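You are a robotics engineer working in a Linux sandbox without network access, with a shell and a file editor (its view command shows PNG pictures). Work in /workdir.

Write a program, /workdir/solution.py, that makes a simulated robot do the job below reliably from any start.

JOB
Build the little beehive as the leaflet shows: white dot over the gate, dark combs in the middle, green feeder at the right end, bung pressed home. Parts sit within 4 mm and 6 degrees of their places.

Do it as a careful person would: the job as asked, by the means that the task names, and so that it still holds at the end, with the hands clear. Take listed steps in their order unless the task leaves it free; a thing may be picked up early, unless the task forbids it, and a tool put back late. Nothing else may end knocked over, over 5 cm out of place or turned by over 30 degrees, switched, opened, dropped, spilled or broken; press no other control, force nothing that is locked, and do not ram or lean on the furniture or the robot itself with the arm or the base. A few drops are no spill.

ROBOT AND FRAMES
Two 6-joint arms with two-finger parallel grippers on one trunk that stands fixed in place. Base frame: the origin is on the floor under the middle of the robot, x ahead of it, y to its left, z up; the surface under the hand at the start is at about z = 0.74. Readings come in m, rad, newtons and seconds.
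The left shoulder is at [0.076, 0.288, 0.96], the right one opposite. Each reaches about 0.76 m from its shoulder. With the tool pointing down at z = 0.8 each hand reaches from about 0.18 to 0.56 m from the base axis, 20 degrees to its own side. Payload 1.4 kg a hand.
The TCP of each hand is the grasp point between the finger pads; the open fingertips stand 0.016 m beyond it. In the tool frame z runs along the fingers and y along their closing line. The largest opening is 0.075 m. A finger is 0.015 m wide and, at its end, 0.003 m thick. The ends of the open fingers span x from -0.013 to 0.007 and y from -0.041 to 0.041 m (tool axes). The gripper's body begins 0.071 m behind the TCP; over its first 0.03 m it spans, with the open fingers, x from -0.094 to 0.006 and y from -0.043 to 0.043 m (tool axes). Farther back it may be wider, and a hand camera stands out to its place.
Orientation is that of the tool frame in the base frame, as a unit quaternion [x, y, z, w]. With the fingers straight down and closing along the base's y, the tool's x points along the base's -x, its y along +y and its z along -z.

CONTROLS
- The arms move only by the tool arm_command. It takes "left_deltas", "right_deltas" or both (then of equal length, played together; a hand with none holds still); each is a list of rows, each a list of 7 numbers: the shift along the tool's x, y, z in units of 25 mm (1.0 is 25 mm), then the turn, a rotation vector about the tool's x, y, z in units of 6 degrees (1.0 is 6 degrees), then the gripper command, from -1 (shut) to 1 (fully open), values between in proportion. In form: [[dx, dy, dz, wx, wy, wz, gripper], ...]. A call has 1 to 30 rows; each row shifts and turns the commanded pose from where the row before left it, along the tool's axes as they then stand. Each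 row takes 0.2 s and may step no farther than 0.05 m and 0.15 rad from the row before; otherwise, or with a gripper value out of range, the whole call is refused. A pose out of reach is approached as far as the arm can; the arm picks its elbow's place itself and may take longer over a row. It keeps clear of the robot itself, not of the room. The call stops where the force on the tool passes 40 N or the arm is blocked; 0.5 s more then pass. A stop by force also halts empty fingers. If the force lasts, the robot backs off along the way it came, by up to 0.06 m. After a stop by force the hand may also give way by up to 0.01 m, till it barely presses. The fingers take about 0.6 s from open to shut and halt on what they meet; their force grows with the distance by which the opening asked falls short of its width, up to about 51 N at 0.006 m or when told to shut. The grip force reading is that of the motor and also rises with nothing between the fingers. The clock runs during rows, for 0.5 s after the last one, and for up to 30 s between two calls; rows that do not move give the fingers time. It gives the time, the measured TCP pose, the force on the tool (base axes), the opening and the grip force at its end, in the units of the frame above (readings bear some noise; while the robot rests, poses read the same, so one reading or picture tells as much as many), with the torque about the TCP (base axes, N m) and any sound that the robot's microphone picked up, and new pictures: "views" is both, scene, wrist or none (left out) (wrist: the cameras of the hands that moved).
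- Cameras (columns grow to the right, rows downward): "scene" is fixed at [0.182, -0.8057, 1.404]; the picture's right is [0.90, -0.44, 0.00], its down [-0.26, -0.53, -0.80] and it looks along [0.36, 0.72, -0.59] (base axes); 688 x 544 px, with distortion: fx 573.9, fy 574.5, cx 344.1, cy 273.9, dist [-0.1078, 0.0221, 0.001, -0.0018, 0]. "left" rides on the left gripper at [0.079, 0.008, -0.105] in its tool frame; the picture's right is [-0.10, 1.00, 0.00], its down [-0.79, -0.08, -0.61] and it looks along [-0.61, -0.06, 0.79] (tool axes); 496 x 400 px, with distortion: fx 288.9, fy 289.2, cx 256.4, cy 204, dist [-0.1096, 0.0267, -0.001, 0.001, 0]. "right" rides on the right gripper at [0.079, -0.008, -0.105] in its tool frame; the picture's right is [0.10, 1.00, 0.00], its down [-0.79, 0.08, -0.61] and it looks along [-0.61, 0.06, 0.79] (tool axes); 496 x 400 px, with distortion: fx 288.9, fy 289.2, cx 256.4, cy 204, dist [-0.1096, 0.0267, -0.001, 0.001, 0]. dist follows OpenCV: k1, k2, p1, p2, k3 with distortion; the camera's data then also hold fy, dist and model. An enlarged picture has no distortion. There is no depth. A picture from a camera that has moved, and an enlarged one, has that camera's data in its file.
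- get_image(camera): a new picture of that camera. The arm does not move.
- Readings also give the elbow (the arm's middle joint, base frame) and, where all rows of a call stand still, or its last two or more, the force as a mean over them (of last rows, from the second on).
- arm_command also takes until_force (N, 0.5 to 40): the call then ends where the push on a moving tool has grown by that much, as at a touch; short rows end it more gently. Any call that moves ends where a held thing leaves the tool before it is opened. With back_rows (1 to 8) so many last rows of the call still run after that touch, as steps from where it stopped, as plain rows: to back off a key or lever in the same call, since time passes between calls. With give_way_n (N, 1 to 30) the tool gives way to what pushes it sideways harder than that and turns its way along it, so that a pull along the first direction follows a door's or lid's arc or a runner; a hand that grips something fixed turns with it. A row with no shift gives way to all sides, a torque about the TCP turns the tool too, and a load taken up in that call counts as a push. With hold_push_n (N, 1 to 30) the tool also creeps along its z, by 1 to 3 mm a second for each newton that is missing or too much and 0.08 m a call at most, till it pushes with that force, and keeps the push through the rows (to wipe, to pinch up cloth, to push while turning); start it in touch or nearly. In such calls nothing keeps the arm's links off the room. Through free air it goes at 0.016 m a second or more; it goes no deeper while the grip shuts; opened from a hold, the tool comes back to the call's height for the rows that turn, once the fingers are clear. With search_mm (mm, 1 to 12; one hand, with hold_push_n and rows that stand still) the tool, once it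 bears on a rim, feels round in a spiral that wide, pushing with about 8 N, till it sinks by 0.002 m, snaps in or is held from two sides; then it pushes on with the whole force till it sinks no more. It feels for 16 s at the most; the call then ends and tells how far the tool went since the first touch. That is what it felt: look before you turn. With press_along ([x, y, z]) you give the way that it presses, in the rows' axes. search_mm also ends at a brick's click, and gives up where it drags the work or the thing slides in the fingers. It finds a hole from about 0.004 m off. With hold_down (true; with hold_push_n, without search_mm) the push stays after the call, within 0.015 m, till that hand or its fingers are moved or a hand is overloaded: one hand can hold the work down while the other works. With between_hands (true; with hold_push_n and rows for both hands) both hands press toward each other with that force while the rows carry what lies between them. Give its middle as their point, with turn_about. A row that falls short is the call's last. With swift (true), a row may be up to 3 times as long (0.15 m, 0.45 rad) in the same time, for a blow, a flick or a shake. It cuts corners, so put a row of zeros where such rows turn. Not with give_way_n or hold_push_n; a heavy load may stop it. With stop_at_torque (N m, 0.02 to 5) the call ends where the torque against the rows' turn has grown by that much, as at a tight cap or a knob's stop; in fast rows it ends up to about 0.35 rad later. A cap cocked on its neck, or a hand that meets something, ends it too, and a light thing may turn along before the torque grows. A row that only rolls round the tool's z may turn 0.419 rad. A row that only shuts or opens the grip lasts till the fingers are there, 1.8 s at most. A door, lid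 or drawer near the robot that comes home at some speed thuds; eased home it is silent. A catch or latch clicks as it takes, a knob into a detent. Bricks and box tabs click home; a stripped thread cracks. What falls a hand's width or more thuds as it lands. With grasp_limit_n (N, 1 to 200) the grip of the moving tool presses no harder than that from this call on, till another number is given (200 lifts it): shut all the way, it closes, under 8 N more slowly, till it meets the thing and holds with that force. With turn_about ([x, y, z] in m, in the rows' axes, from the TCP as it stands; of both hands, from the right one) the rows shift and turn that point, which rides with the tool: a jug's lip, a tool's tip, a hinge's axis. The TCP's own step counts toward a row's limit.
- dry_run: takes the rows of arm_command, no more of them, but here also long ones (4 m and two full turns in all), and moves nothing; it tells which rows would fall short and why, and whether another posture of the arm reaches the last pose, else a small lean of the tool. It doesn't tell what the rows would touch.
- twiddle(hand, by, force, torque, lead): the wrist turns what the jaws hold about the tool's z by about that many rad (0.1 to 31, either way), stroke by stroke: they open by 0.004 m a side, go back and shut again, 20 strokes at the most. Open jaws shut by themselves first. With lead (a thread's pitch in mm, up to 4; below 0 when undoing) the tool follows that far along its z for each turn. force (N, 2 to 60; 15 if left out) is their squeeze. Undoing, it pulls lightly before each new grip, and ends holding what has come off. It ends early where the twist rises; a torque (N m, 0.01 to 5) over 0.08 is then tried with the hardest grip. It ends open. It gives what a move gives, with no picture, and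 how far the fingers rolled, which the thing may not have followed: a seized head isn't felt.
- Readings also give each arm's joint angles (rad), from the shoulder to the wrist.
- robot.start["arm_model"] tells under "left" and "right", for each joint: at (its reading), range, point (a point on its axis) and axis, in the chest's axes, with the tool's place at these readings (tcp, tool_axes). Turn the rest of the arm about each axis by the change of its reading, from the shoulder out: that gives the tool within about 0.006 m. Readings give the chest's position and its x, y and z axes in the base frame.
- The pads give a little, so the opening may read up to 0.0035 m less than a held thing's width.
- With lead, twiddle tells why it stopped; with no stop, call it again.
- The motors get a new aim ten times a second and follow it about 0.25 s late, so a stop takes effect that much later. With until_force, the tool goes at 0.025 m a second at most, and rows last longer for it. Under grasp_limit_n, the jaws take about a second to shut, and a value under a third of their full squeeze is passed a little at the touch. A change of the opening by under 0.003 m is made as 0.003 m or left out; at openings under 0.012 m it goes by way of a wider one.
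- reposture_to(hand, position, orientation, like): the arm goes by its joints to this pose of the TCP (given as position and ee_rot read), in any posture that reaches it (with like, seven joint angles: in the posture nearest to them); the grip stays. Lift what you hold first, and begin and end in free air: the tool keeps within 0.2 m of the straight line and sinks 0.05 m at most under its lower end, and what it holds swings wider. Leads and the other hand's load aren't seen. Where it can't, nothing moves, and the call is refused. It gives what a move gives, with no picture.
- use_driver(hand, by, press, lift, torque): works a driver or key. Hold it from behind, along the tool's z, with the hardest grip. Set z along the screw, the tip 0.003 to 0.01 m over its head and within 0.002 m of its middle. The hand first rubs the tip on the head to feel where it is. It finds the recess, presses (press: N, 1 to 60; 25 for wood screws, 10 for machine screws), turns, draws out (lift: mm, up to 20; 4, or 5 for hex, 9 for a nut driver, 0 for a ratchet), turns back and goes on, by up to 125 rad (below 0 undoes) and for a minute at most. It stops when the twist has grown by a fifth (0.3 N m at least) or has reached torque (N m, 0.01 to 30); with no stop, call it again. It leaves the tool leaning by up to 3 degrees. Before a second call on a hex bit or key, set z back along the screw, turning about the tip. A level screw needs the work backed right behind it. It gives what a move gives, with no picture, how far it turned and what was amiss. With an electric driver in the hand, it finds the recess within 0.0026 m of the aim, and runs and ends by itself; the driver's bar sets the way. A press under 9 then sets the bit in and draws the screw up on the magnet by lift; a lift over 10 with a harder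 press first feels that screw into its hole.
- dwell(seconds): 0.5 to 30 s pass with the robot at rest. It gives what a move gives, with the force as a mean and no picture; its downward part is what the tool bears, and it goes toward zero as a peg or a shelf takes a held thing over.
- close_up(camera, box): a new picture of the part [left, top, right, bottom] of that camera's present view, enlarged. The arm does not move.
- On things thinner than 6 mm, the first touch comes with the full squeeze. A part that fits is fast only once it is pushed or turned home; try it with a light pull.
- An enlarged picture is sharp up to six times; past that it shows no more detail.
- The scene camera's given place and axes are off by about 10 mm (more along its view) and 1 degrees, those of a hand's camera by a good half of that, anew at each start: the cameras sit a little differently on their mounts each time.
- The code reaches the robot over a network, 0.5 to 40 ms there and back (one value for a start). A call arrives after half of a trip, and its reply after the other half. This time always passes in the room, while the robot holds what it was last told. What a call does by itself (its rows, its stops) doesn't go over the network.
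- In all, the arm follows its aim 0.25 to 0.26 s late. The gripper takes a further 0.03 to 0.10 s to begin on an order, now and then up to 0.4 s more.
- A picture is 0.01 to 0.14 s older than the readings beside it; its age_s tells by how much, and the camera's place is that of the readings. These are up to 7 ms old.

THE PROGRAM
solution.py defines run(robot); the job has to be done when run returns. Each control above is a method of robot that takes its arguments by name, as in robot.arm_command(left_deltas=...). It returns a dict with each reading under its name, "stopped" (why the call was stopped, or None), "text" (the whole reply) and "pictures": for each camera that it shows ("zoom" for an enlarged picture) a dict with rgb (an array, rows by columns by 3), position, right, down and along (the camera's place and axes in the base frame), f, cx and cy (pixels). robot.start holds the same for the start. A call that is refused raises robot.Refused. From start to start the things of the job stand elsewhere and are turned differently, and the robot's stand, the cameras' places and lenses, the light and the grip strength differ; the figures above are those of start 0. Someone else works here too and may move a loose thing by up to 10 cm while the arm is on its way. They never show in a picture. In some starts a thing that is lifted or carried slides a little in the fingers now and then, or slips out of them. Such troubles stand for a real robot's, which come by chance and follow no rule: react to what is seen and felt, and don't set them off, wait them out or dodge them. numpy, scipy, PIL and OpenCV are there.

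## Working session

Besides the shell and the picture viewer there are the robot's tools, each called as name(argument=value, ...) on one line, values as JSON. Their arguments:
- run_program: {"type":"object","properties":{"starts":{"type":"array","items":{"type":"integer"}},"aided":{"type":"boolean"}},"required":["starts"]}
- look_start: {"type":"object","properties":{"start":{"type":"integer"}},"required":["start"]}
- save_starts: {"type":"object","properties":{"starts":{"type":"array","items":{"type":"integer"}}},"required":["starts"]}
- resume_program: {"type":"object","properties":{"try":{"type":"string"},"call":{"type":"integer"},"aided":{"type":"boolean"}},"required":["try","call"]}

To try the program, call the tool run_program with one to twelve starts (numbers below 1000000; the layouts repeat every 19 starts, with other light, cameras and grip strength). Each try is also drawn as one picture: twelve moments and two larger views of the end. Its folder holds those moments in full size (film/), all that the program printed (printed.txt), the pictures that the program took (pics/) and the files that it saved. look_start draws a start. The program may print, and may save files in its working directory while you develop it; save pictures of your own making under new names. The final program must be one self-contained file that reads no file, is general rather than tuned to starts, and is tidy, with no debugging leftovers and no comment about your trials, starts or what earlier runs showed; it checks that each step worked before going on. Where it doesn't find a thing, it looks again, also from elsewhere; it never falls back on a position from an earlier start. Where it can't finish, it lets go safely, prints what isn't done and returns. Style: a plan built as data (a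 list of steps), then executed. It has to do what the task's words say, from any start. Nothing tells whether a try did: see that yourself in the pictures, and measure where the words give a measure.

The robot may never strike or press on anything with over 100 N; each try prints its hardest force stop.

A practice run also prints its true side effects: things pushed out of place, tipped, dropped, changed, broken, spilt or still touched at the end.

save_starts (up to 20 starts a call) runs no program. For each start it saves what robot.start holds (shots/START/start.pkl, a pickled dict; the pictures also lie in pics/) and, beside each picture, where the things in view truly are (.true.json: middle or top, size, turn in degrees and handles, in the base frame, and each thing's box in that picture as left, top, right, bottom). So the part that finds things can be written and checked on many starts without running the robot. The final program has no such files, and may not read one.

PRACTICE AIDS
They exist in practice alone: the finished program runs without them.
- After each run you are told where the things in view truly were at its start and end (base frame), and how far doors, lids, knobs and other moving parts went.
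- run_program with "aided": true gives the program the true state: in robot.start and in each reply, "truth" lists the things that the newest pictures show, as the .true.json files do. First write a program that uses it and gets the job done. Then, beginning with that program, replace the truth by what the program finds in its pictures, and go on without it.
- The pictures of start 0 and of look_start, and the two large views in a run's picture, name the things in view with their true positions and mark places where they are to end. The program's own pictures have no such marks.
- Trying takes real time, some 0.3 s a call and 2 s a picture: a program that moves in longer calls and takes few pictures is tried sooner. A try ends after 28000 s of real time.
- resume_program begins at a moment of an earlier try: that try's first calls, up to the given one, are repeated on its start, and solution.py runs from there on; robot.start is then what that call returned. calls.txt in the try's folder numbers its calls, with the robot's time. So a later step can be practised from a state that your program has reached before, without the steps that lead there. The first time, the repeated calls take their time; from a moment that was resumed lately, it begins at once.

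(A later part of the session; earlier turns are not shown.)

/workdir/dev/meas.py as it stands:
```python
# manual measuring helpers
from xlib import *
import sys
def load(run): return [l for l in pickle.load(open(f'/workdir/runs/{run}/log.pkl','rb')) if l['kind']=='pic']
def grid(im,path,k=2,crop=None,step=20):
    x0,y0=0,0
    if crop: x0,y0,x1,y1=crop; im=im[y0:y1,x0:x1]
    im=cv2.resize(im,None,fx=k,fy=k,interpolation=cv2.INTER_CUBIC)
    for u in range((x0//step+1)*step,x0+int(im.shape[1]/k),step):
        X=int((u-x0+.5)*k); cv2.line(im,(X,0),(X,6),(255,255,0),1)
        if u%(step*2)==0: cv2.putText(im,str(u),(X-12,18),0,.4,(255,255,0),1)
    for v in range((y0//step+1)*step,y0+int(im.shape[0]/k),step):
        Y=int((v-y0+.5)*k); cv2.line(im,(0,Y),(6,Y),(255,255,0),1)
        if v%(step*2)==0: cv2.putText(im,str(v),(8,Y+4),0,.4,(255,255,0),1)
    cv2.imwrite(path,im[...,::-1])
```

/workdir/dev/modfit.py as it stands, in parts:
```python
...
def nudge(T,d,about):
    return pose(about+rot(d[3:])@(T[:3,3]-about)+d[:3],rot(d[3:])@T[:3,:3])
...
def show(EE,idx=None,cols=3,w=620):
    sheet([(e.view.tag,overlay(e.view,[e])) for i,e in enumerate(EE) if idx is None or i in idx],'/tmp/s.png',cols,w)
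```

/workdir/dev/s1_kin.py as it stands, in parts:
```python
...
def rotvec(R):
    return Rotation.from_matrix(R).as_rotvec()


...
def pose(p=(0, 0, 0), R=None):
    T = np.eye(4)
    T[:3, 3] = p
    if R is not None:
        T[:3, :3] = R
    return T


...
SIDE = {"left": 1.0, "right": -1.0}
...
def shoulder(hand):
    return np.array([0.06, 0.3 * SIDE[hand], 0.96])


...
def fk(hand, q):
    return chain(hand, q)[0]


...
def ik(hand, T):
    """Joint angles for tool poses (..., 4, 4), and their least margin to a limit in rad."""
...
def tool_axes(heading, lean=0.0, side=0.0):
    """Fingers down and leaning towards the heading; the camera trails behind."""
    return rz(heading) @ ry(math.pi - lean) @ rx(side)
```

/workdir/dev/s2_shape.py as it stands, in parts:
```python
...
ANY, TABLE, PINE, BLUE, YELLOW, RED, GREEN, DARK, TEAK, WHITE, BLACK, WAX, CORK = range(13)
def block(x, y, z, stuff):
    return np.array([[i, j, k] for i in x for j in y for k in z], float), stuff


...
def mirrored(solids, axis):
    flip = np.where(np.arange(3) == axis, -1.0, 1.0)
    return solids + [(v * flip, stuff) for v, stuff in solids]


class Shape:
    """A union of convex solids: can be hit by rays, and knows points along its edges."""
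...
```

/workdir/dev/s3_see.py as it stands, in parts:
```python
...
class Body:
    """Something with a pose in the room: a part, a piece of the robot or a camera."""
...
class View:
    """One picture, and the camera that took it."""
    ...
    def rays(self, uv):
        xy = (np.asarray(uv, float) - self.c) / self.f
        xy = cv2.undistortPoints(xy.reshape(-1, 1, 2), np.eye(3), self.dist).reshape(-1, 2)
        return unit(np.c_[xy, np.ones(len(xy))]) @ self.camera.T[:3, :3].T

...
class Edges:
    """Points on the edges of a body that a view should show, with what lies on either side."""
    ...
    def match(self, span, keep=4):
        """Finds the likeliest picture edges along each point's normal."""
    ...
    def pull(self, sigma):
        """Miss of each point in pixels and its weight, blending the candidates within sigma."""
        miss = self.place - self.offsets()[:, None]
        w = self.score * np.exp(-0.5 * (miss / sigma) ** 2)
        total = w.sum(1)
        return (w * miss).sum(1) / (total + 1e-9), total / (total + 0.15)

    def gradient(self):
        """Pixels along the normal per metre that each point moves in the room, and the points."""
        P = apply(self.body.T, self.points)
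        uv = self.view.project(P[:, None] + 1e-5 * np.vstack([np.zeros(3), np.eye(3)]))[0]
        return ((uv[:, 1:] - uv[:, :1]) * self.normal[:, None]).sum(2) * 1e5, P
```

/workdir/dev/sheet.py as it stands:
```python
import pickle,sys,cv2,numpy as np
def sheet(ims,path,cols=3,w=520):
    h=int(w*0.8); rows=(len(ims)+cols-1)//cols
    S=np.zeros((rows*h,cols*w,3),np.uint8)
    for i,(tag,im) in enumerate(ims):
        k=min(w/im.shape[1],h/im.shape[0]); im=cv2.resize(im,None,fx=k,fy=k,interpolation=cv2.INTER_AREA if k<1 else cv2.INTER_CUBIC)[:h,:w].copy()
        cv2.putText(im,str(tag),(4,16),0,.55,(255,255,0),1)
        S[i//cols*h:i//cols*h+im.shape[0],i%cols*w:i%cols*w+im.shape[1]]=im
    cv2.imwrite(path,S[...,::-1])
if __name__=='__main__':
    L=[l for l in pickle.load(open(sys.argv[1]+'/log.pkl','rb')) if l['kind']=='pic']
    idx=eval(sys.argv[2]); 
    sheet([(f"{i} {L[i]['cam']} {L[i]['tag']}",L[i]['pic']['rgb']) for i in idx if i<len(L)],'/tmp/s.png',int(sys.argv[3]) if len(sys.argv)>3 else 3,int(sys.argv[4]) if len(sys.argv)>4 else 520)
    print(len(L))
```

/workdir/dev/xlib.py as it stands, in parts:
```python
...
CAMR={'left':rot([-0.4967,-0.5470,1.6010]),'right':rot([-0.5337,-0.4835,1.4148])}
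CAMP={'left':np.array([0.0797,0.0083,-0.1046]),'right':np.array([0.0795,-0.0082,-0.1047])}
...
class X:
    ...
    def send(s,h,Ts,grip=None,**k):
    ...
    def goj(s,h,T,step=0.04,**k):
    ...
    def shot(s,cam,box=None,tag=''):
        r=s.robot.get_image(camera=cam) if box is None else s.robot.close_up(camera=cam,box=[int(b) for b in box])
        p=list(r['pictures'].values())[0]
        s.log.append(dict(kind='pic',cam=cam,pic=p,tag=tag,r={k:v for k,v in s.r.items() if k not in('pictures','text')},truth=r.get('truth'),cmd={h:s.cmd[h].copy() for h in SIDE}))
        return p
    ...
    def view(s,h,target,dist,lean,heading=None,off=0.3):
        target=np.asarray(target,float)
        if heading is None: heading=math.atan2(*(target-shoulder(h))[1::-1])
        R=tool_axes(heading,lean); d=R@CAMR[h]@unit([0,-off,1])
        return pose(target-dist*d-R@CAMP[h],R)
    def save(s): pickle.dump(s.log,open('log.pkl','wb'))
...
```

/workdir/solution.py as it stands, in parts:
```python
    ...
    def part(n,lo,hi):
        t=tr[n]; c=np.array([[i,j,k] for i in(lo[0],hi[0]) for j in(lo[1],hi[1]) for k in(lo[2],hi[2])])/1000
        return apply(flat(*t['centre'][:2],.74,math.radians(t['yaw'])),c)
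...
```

View /tmp/s.png

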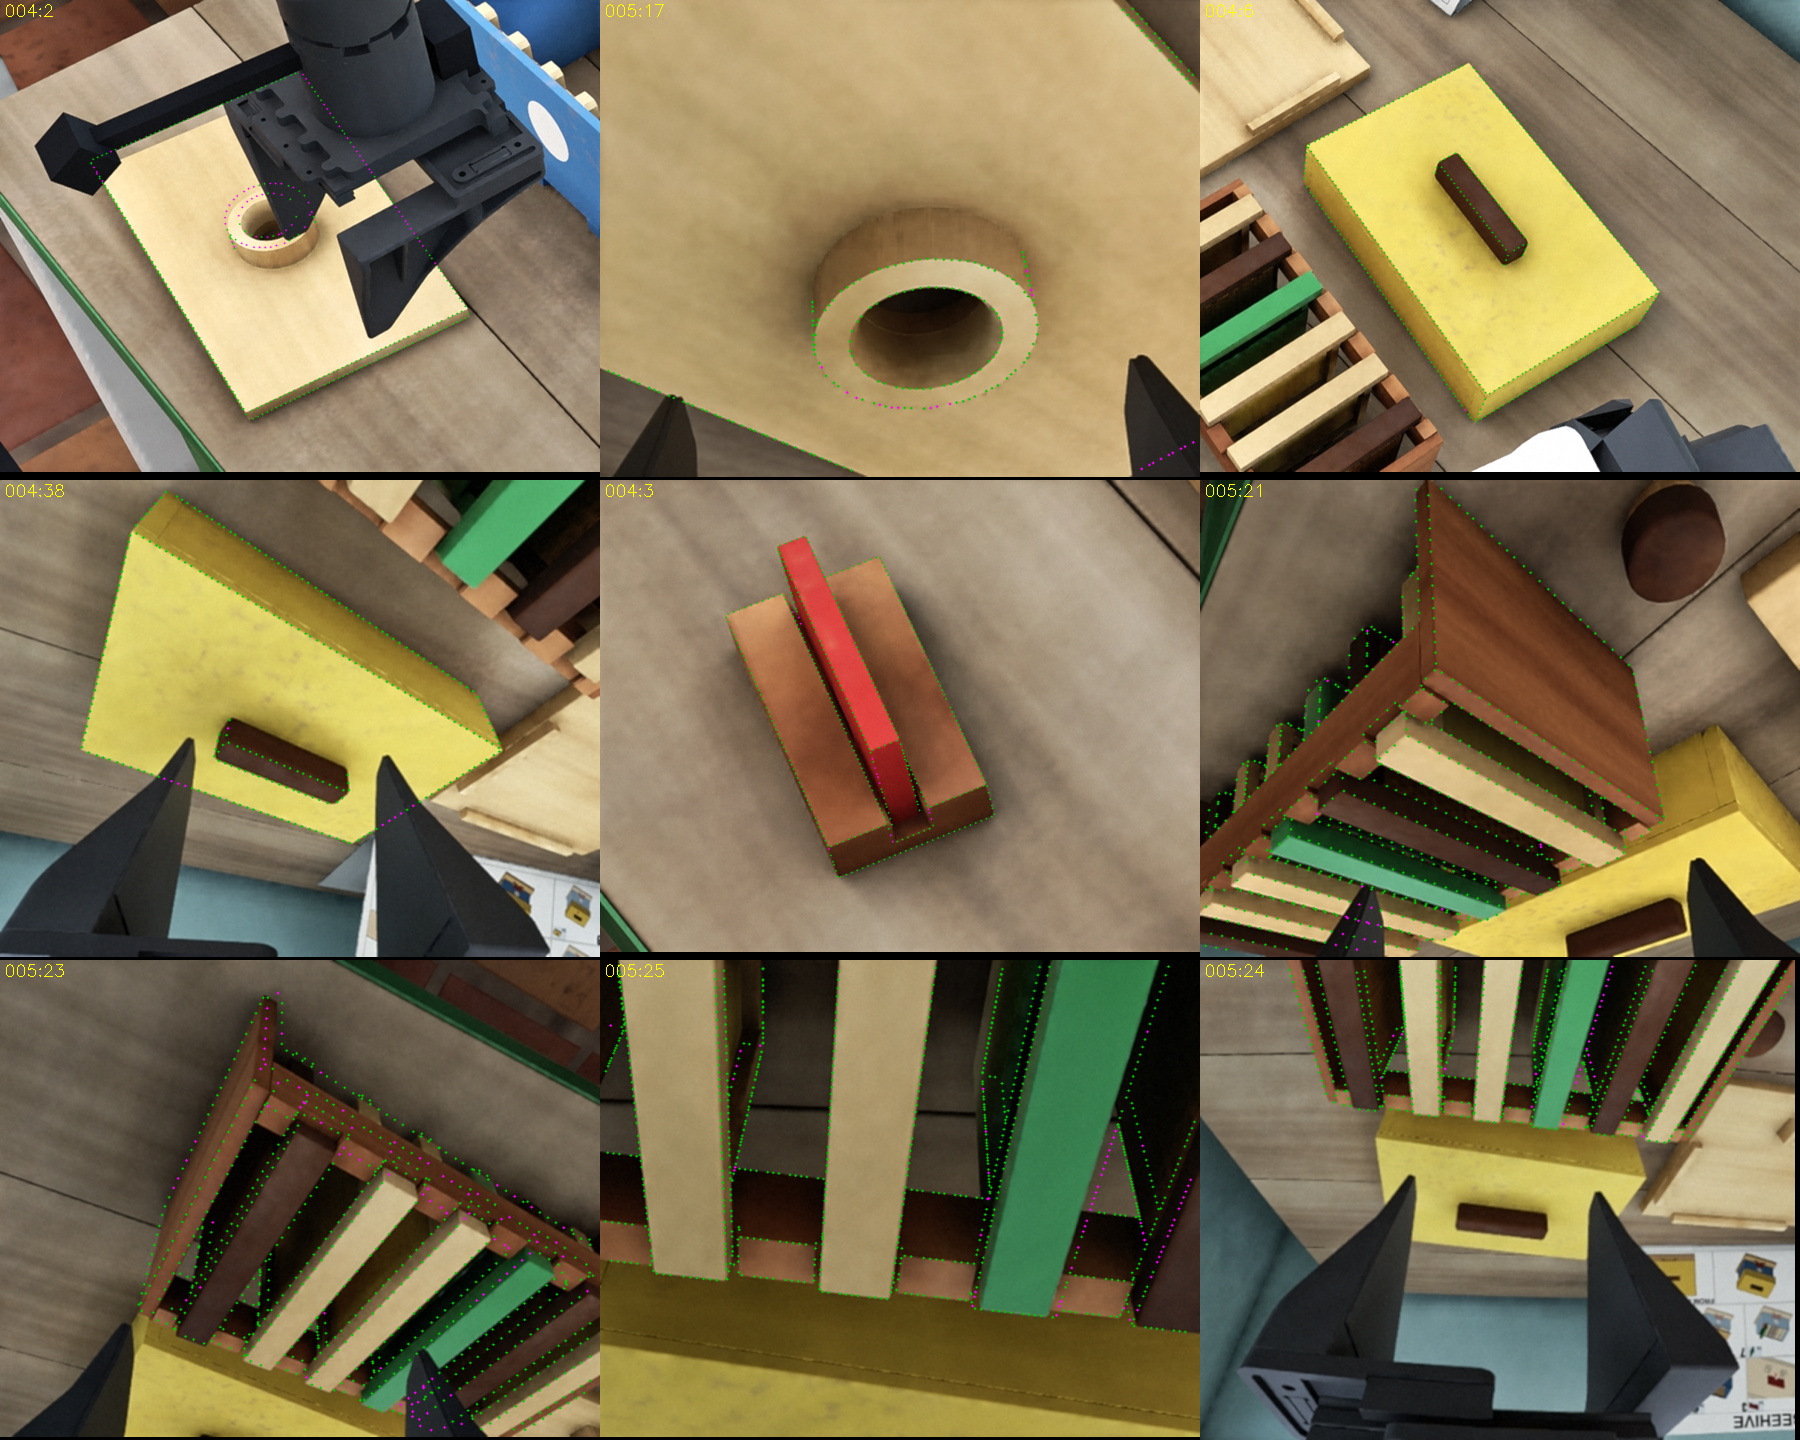

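```bash
cd /workdir/dev; python3 -c "
from meas import *
L=load('005_start10')
for i in range(26,34): print(i,L[i]['cam'],L[i]['tag'])
ims=[]
for i in (26,27,30,33):
    im=(255*(L[i]['pic']['rgb']/255.)**.55).astype(np.uint8)
    grid(im,'/tmp/g%d.png'%i,1.9,(0,140,496,400))
    ims.append(cv2.imread('/tmp/g%d.png'%i))
cv2.imwrite('/tmp/s.png',np.vstack([np.hstack(ims[:2]),np.hstack(ims[2:])]))
"
```

```text
26 left gap 0.0750
27 right gap 0.0750
28 left gap 0.0491
29 right gap 0.0491
30 left gap 0.0231
31 right gap 0.0231
32 left gap 0.0000
33 right gap 0.0000
```

View /tmp/s.png

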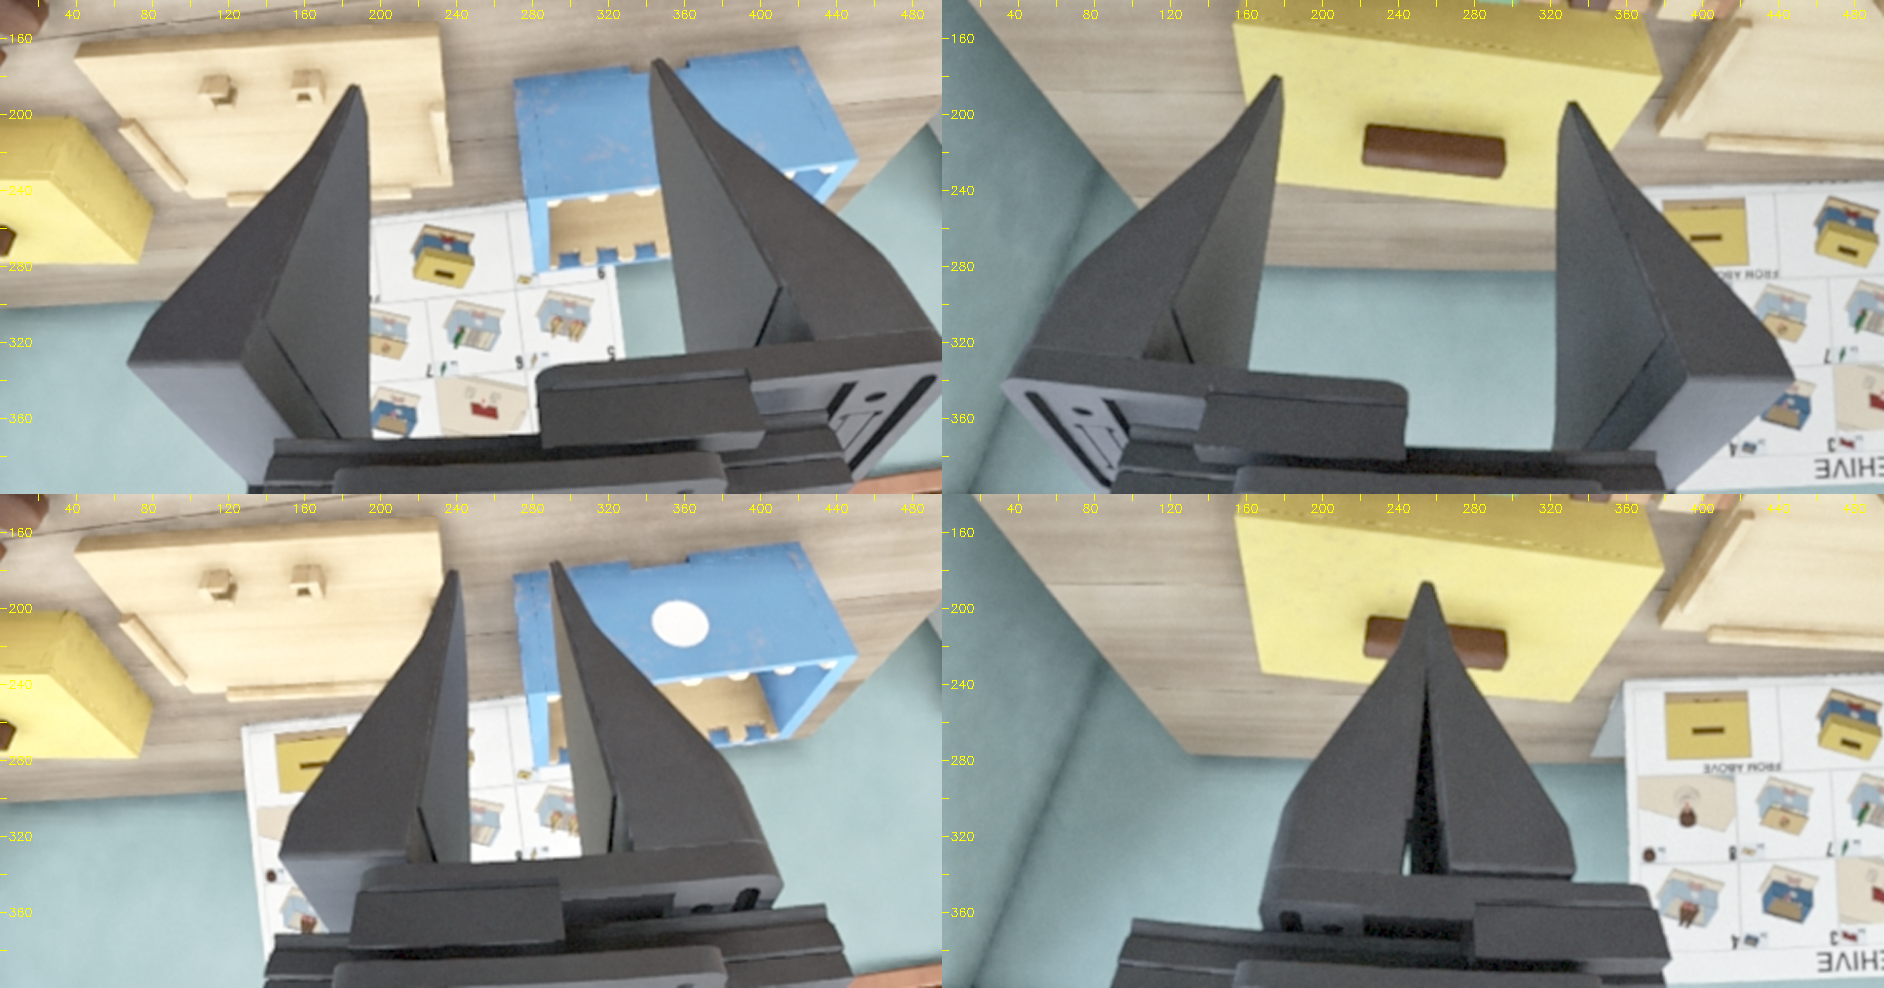

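```bash
cd /workdir/dev; cat >> models0.py <<'EOF'
def finger(p):
    lv=[(16,p['a0'],p['b0'],0,p['o0'],p['o0']),(p['z1'],p['a1'],p['b1'],0,p['o1'],p['o1']),(p['z2'],p['a2'],p['b2'],p['i2'],p['o2'],p['o2']),(p['z3'],p['a3'],p['b3'],p['i3'],p['o3'],p['o3']),(p['z4'],p['a4'],p['b4'],p['i4'],p['o4'],p['o4'])]
    sec=[np.array([[a,i,z],[b,i,z],[b,o,z],[a,o,z]]) for z,a,b,i,o,_ in lv]
    return [(np.vstack(sec[k:k+2]),BLACK) for k in range(4)]
EOF
cat > t4.py <<'EOF'
from modfit import *
from xlib import CAMR,CAMP
L=load('005_start10')
cam=Body('c',None,pose(CAMP['left'],CAMR['left'])); v=View(L[26]['pic'],cam)
def bp(uv,axis,val):
    r=v.rays([uv])[0]; o=cam.T[:3,3]; return np.round((o+r*(val-o[axis])/r[axis])*1000,1)
for uv in [(186,185),(140,310),(128,331),(160,222),(78,308),(67,331),(346,171),(412,290),(378,204),(462,267),(492,312),(284,335),(284,375),(144,371)]: print(uv,bp(uv,0,.006), bp(uv,0,.003))
for uv in [(186,185),(193,203),(195,280),(196,370),(140,310)]: print(uv,bp(uv,1,-.0375))
for uv in [(346,171),(342,190),(361,325),(412,290)]: print(uv,bp(uv,1,.0375))
for h in SIDE:
    A=np.array([pickle.load(open(f'../shots/{s}/start.pkl','rb'))['pictures'][h]['rgb'] for s in range(19)])
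    cv2.imwrite(f'/tmp/mean_{h}.png',(255*(A.mean(0)/255)**.6)[...,::-1])
cv2.imwrite('/tmp/s.png',np.hstack([cv2.imread(f'/tmp/mean_{h}.png') for h in SIDE]))
EOF
python3 t4.py
```

```text
(186, 185) [  6.  -32.9  10.3] [  3.  -34.6  14.9]
(140, 310) [  6.  -34.5 -57.2] [  3.  -36.2 -55.2]
(128, 331) [  6.  -36.1 -64. ] [  3.  -37.9 -62.4]
(160, 222) [  6.  -38.9 -16.1] [  3.  -40.8 -12.5]
(78, 308) [  6.  -56.2 -56.1] [  3.  -58.8 -54.1]
(67, 331) [  6. -56. -64.] [  3.  -58.6 -62.4]
(346, 171) [ 6.  43.5 11.1] [ 3.  44.9 15.8]
(412, 290) [  6.   46.9 -55.8] [  3.   48.5 -53.8]
(378, 204) [  6.   49.9 -15.1] [  3.   51.6 -11.4]
(462, 267) [  6.   65.7 -49.3] [  3.   68.1 -47. ]
(492, 312) [  6.   65.7 -65.2] [  3.   68.  -63.6]
(284, 335) [  6.    8.5 -66.7] [  3.    8.5 -65.1]
(284, 375) [  6.    7.8 -77. ] [  3.    7.8 -75.8]
(144, 371) [  6.  -27.9 -75.3] [  3.  -29.4 -74.1]
(186, 185) [ -2.2 -37.5  23. ]
(193, 203) [-16.5 -37.5  25.8]
(195, 280) [-44.6 -37.5  -6.8]
(196, 370) [-70.8 -37.5 -44.4]
(140, 310) [  0.8 -37.5 -53.8]
(346, 171) [18.5 37.5 -8.5]
(342, 190) [ 7.4 37.5 -5.7]
(361, 325) [-23.1  37.5 -49.8]
(412, 290) [ 23.9  37.5 -67.7][ WARN:0@0.249] global loadsave.cpp:1063 imwrite_ Unsupported depth image for selected encoder is fallbacked to CV_8U.
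```

View /tmp/s.png

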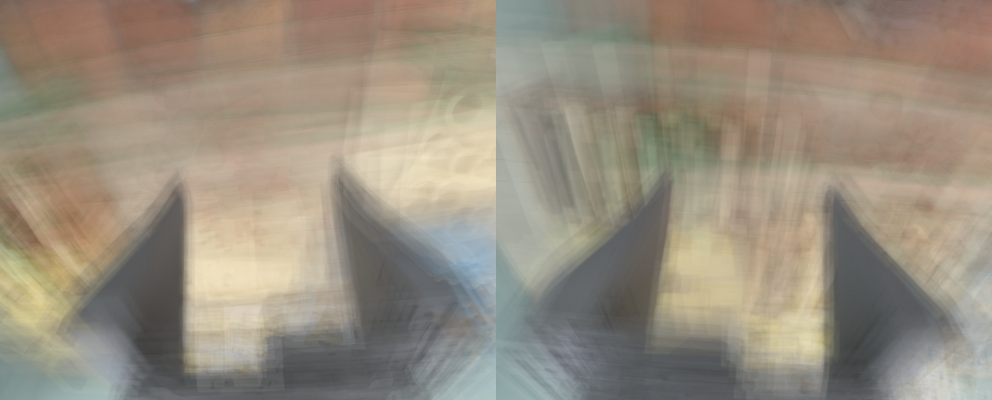

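```bash
cd /workdir/dev; cat > t5.py <<'EOF'
from modfit import *
from xlib import CAMR,CAMP
P=dict(a0=-6,b0=4,o0=2.2,z1=-14,a1=-28,b1=4,o1=6.3,z2=-48,a2=-55,b2=4,i2=2.3,o2=22,z3=-56,a3=-62,b3=4,i3=3,o3=24,z4=-64,a4=-68,b4=4,i4=3.5,o4=25)
def solids(P,g):
    s=[(v+[0,g*500,0],m) for v,m in M.finger(P)]
    return mirrored(s,1)+[block((-94,8),(-70,70),(-100,-61),BLACK)]
V=[]
for s in range(19):
    st=pickle.load(open(f'../shots/{s}/start.pkl','rb'))
    for h in SIDE:
        cam=Body(h,None,pose(CAMP[h],CAMR[h])); cam.T0=cam.T.copy(); v=View(st['pictures'][h],cam); v.gap=.075; v.tag=f'{s}{h}'; V.append([v])
L=load('005_start10')
for k,h in enumerate(SIDE):
    for i in range(26+k,34,2):
        v=View(L[i]['pic'],V[20+k][0].camera); v.gap=L[i]['r'][h+'_finger_gap']; v.tag=f'g{i}'; V[20+k].append(v)
def like(self,a,b):
    def blk(c):
        m=c.mean(-1); sat=(c.max(-1)-c.min(-1))/(m+25)
        return np.exp(-(np.maximum(m-90,0)/30)**2-(np.maximum(sat-.15,0)/.12)**2)
    A=(self.stuff[0]==BLACK)[:,None]; B=(self.stuff[1]==BLACK)[:,None]
    return np.where(A,blk(a),1-.8*blk(a))*np.where(B,blk(b),1-.8*blk(b))*(A!=B)
Edges.likeness=like
free=[k for k in P if k not in('z4','z3')]
for it,(span,sigs,usep) in enumerate([(30,[12,8,6,4],0),(14,[5,4,3,2],1),(10,[4,3,2],1),(10,[4,3,2],1),(6,[3,2,1.5,1],1),(4,[1.5,1,1],1),(4,[1,1,1],1),(4,[1,1,1],1),(4,[],0)]):
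    fr=free if usep else []
    shapes={}; EE=[]
    for gi,G in enumerate(V):
        for v in G:
            if v.gap not in shapes:
                sh=Shape(solids(P,v.gap)); shapes[v.gap]=sh,np.array([(np.vstack([a for a,_ in solids({**P,k:P[k]+.01},v.gap)])/1000-sh.verts)*100 for k in fr])
            sh,dV=shapes[v.gap]; body=Body('f',sh,np.eye(4)); e=Edges(v,body,[body],pitch=4); e.match(span); e.score[e.points[:,2]<-.06]=0
            e.gi=gi; e.p0=e.points.copy(); ed=sh.edges[sh.edge[e.index]]; t=sh.part[e.index][None,:,None]
            e.dP=dV[:,ed[:,0]]*(1-t)+dV[:,ed[:,1]]*t if fr else np.zeros((0,e.count,3)); EE.append(e)
    n=6*len(V)+len(fr); dp=np.zeros(len(fr))
    for sig in sigs:
        pr=np.array([1/.003**2]*3+[1/.006**2]*3); H=np.diag(np.r_[np.tile(pr,len(V)),[1/2.**2]*len(fr)]); b=np.zeros(n)
        for gi,G in enumerate(V):
            c=G[0].camera; b[6*gi:6*gi+6]=-pr*np.r_[c.T[:3,3]-c.T0[:3,3],rotvec(c.T[:3,:3]@c.T0[:3,:3].T)]
        for e in EE:
            r,w=e.pull(sig); g,Pw=e.gradient(); J=np.zeros((e.count,n))
            J[:,6*e.gi:6*e.gi+6]=-np.c_[g,np.cross(Pw-e.view.camera.T[:3,3],g)]
            J[:,6*len(V):]=np.einsum('kni,ni->nk',e.dP,g)
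            w=w/sig**2*.5; H+=J.T@(J*w[:,None]); b+=J.T@(w*r)
        d=np.linalg.solve(H,b); dp+=d[6*len(V):]
        for gi,G in enumerate(V): c=G[0].camera; c.T=nudge(c.T,d[6*gi:6*gi+6],c.T[:3,3])
        for e in EE: e.points=e.p0+np.einsum('k,kni->ni',dp,e.dP)
    for k,x in zip(fr,dp): P[k]+=x
print({k:round(float(v),1) for k,v in P.items()})
D=np.array([np.r_[(G[0].camera.T[:3,3]-G[0].camera.T0[:3,3])*1000,np.degrees(rotvec(G[0].camera.T[:3,:3]@G[0].camera.T0[:3,:3].T))] for G in V])
np.set_printoptions(precision=2,suppress=True,linewidth=150)
print(D[::2].mean(0),D[::2].std(0)); print(D[1::2].mean(0),D[1::2].std(0)); print(np.linalg.norm(D[:,:3],axis=1)); print(D[20],D[21])
print(np.array([np.sqrt(np.average(e.pull(1)[0]**2,weights=e.pull(1)[1])) for e in EE]))
show(EE,[0,3,22,24,28,9],3,600)
EOF
time python3 t5.py
```

```text
{'a0': -5.2, 'b0': 6.9, 'o0': 2.8, 'z1': -12.3, 'a1': -25.9, 'b1': 8.3, 'o1': 6.6, 'z2': -49.7, 'a2': -64.5, 'b2': 8.9, 'i2': 3.7, 'o2': 21.6, 'z3': -56.0, 'a3': -62.0, 'b3': 12.9, 'i3': 3.1, 'o3': 19.1, 'z4': -64.0, 'a4': -68.0, 'b4': 16.0, 'i4': 4.3, 'o4': 16.9}
[ 0.65 -0.89  0.53  0.06  0.06  0.  ] [4.91 2.11 4.83 0.28 0.3  0.14]
[-0.68  0.61  4.58 -0.13  0.01 -0.13] [4.1  2.1  4.14 0.31 0.27 0.19]
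[ 4.17 11.69  2.93  4.2   8.83  7.38  3.54  5.06  7.96  6.86  6.52  7.5   9.84  9.05  4.23  3.69  6.29  4.65  7.31  4.11  6.33  6.83  6.44  8.55
  8.31  4.65  5.74 11.59  7.65  9.62  9.9   6.31 14.93 13.94  4.06  3.68  2.28  7.47]
[ 1.22 -5.87  2.03 -0.3   0.48 -0.12] [ 6.49  0.99  1.88  0.13  0.35 -0.3 ]
[0.24 0.28 0.26 0.23 0.27 0.31 0.24 0.33 0.21 0.37 0.26 0.35 0.54 0.37 0.23 0.28 0.32 0.46 0.22 0.27 0.34 0.36 0.38 0.74 0.99 0.37 0.33 0.34 0.75
 0.97 0.27 0.36 0.28 0.27 0.23 0.41 0.21 0.26 0.23 0.34 0.36 0.56 0.25 0.25 0.23 0.37]
real	0m4.453s
user	0m6.463s
sys	0m0.197s
```

View /tmp/s.png

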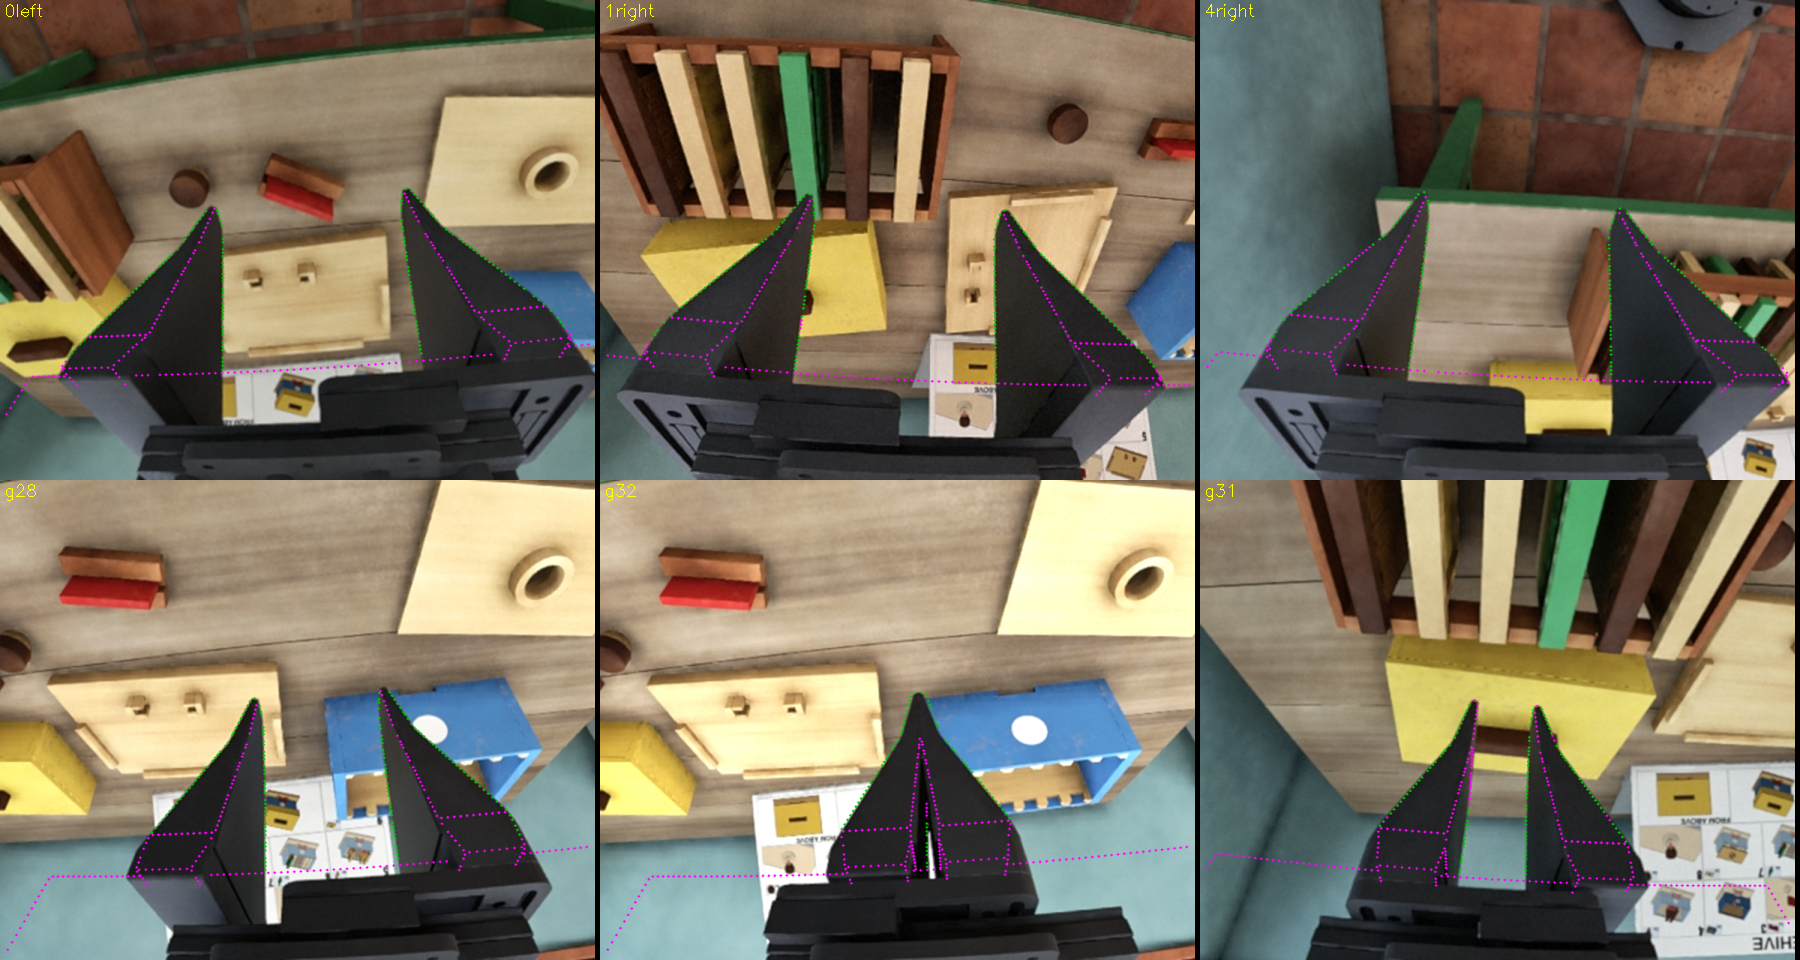

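```bash
cd /workdir/dev; sed -i "s/^P=dict(a0.*/P=dict(a0=-5,b0=6.5,o0=2.8,z1=-13,a1=-26,b1=6.5,o1=6.6,z2=-50,a2=-62,b2=6.5,i2=3.3,o2=22,z3=-57,a3=-68,b3=6.5,i3=3.6,o3=23,z4=-66,a4=-75,b4=6.5,i4=4,o4=23)/; s/^free=.*/free=[k for k in P if k not in('z4','z3','a3','a4','i3','i4','o4') and k[0]!='b']/; s/(-100,-61)/(-100,-65)/" t5.py; python3 t5.py
```

```text
{'a0': -6.7, 'b0': 6.5, 'o0': 2.3, 'z1': -11.0, 'a1': -26.6, 'b1': 6.5, 'o1': 6.9, 'z2': -49.2, 'a2': -67.6, 'b2': 6.5, 'i2': 4.0, 'o2': 22.7, 'z3': -57.0, 'a3': -68.0, 'b3': 6.5, 'i3': 3.6, 'o3': 23.7, 'z4': -66.0, 'a4': -75.0, 'b4': 6.5, 'i4': 4.0, 'o4': 23.0}
[-0.76 -0.33  0.79  0.28  0.19  0.07] [5.22 2.33 4.88 0.24 0.24 0.16]
[-2.18  0.25  4.92 -0.31  0.18 -0.15] [4.29 2.36 4.15 0.25 0.16 0.18]
[ 5.85 12.22  3.02  5.58 10.69  7.66  2.77  3.91  7.96  8.71  8.51  6.29 10.23 11.07  3.02  4.06  5.62  5.73  7.58  3.19  5.72  5.77  5.75  9.04
  9.74  6.18  6.77 12.46  8.24 10.29  9.78  6.79 14.32 15.2   4.08  4.85  1.6   8.16]
[-0.17 -5.07  2.63 -0.08  0.59  0.1 ] [ 5.1   0.19  2.69 -0.13  0.42 -0.49]
[0.44 0.39 0.37 0.42 0.37 0.34 0.44 0.48 0.4  0.53 0.45 0.49 0.6  0.53 0.41 0.45 0.42 0.57 0.41 0.43 0.46 0.46 0.48 0.68 1.33 0.53 0.4  0.42 0.67
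 1.23 0.43 0.49 0.42 0.49 0.48 0.5  0.42 0.46 0.45 0.55 0.42 0.53 0.45 0.45 0.45 0.47]
```

```bash
cd /workdir; cat > solution.py <<'EOF'
import sys; sys.path.insert(0,'/workdir/dev')
from xlib import *
def run(robot):
    x=X(robot); rad=math.radians; h='left'
    tr={t['name']:t for t in robot.start['truth']}
    c=np.array(tr['hive box']['centre']); hd=math.atan2(*(c-shoulder(h))[1::-1])
    rng=np.random.default_rng(1)
    x.goj(h,pose((.35,.3,1.0),tool_axes(0,.3)))
    T=x.view(h,c,.33,rad(25),hd,.3); q0=ik(h,T)[0]; print(q0)
    x.goj(h,T)
    def to(q,tag,pic=True,n=2):
        qa=ik(h,x.cmd[h])[0]
        x.send(h,[fk(h,qa+(q-qa)*min(1,(i+1)/n)) for i in range(n+1)]); x.log[-1]['tag']=tag
        if pic: x.shot(h,None,tag)
    for j in range(6):
        e=np.eye(6)[j]
        to(q0-.08*e,'pre',False); to(q0,f'{j}+'); to(q0+.08*e,'pre',False); to(q0,f'{j}-')
    for sg in (1,-1,1):
        for k in range(1,17):
            to(ik(h,x.cmd[h])[0]+sg*.003,f'ramp',False,1)
    for k in range(22):
        while True:
            T=x.view(h,c+rng.uniform(-.03,.03,3),rng.uniform(.27,.42),rad(rng.uniform(5,50)),hd+rng.uniform(-1,1),.3)
            if ik(h,T)[1]>.08 and T[2,3]>.93 and T[1,3]>.15: break
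        x.goj(h,T); x.send(h,[T]); x.log[-1]['tag']='rand'; x.shot(h,None,'rand')
    x.save()
EOF
```

```text
(no output)
```

run_program(starts=[11,1], aided=true)

```text
start 11: the program ran to its end; ended at 130 s after 152 calls; force stops 0; side effects: none; picture: runs/006_start11/film.png
truly, at the start (base frame, m): hive floor middle [0.55, 0.019, 0.758], turned -89.0 degrees; entrance gate middle [0.382, -0.042, 0.765], turned -91.0 degrees; hive box middle [0.599, 0.364, 0.795], turned 15.0 degrees; foundation frame middle [0.377, -0.199, 0.797], turned -92.0 degrees; foundation frame middle [0.373, -0.322, 0.797], turned -92.0 degrees; comb frame middle [0.375, -0.24, 0.797], turned -92.0 degrees; comb frame middle [0.37, -0.404, 0.797], turned -92.0 degrees; foundation frame middle [0.371, -0.363, 0.797], turned -92.0 degrees; frame feeder middle [0.374, -0.281, 0.797], turned -92.0 degrees; crown board middle [0.363, 0.295, 0.752], turned -94.0 degrees; hive roof middle [0.607, -0.288, 0.785], turned -78.0 degrees; cork bung middle [0.297, -0.013, 0.755], turned 93.0 degrees; frame rack middle [0.373, -0.302, 0.789], turned -92.0 degrees; gate block middle [0.382, -0.042, 0.748], turned -91.0 degrees
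truly, at the end (base frame, m): hive floor middle [0.55, 0.019, 0.758], turned -89.0 degrees; entrance gate middle [0.382, -0.042, 0.765], turned -91.0 degrees; hive box middle [0.599, 0.364, 0.795], turned 15.0 degrees; foundation frame middle [0.377, -0.199, 0.797], turned -92.0 degrees; foundation frame middle [0.373, -0.322, 0.797], turned -92.0 degrees; comb frame middle [0.375, -0.24, 0.797], turned -92.0 degrees; comb frame middle [0.37, -0.404, 0.797], turned -92.0 degrees; foundation frame middle [0.371, -0.363, 0.797], turned -92.0 degrees; frame feeder middle [0.374, -0.281, 0.797], turned -92.0 degrees; crown board middle [0.363, 0.295, 0.752], turned -94.0 degrees; hive roof middle [0.607, -0.288, 0.785], turned -78.0 degrees; cork bung middle [0.297, -0.013, 0.755], turned 93.0 degrees; frame rack middle [0.373, -0.302, 0.789], turned -92.0 degrees; gate block middle [0.382, -0.042, 0.748], turned -91.0 degrees
[0.12609319 0.34159253 1.50591824 0.85776156 0.0033421  0.00716724]

start 1: the program ran to its end; ended at 129 s after 152 calls; force stops 0; side effects: none; picture: runs/006_start1/film.png
truly, at the start (base frame, m): hive floor middle [0.567, -0.016, 0.758], turned 9.0 degrees; entrance gate middle [0.359, 0.118, 0.765], turned -87.0 degrees; hive box middle [0.586, 0.338, 0.795], turned 88.0 degrees; foundation frame middle [0.362, -0.202, 0.797], turned -88.0 degrees; foundation frame middle [0.366, -0.325, 0.797], turned -88.0 degrees; comb frame middle [0.363, -0.243, 0.797], turned -88.0 degrees; comb frame middle [0.369, -0.407, 0.797], turned -88.0 degrees; foundation frame middle [0.368, -0.366, 0.797], turned -88.0 degrees; frame feeder middle [0.365, -0.284, 0.797], turned -88.0 degrees; crown board middle [0.396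, 0.323, 0.752], turned -88.0 degrees; hive roof middle [0.582, -0.344, 0.785], turned -79.0 degrees; cork bung middle [0.353, -0.035, 0.755], turned 42.0 degrees; frame rack middle [0.365, -0.305, 0.789], turned -88.0 degrees; gate block middle [0.359, 0.118, 0.748], turned -87.0 degrees
truly, at the end (base frame, m): hive floor middle [0.567, -0.016, 0.758], turned 9.0 degrees; entrance gate middle [0.359, 0.118, 0.765], turned -87.0 degrees; hive box middle [0.586, 0.338, 0.795], turned 88.0 degrees; foundation frame middle [0.362, -0.202, 0.797], turned -88.0 degrees; foundation frame middle [0.366, -0.325, 0.797], turned -88.0 degrees; comb frame middle [0.363, -0.243, 0.797], turned -88.0 degrees; comb frame middle [0.369, -0.407, 0.797], turned -88.0 degrees; foundation frame middle [0.368, -0.366, 0.797], turned -88.0 degrees; frame feeder middle [0.365, -0.284, 0.797], turned -88.0 degrees; crown board middle [0.396, 0.323, 0.752], turned -88.0 degrees; hive roof middle [0.582, -0.344, 0.785], turned -79.0 degrees; cork bung middle [0.353, -0.035, 0.755], turned 42.0 degrees; frame rack middle [0.365, -0.305, 0.789], turned -88.0 degrees; gate block middle [0.359, 0.118, 0.748], turned -87.0 degrees; leaflet middle [0.841, 0.088, 0.873], turned -93.0 degrees
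[0.0803499  0.28114733 1.58575847 0.83836752 0.0034789  0.00746062]
```

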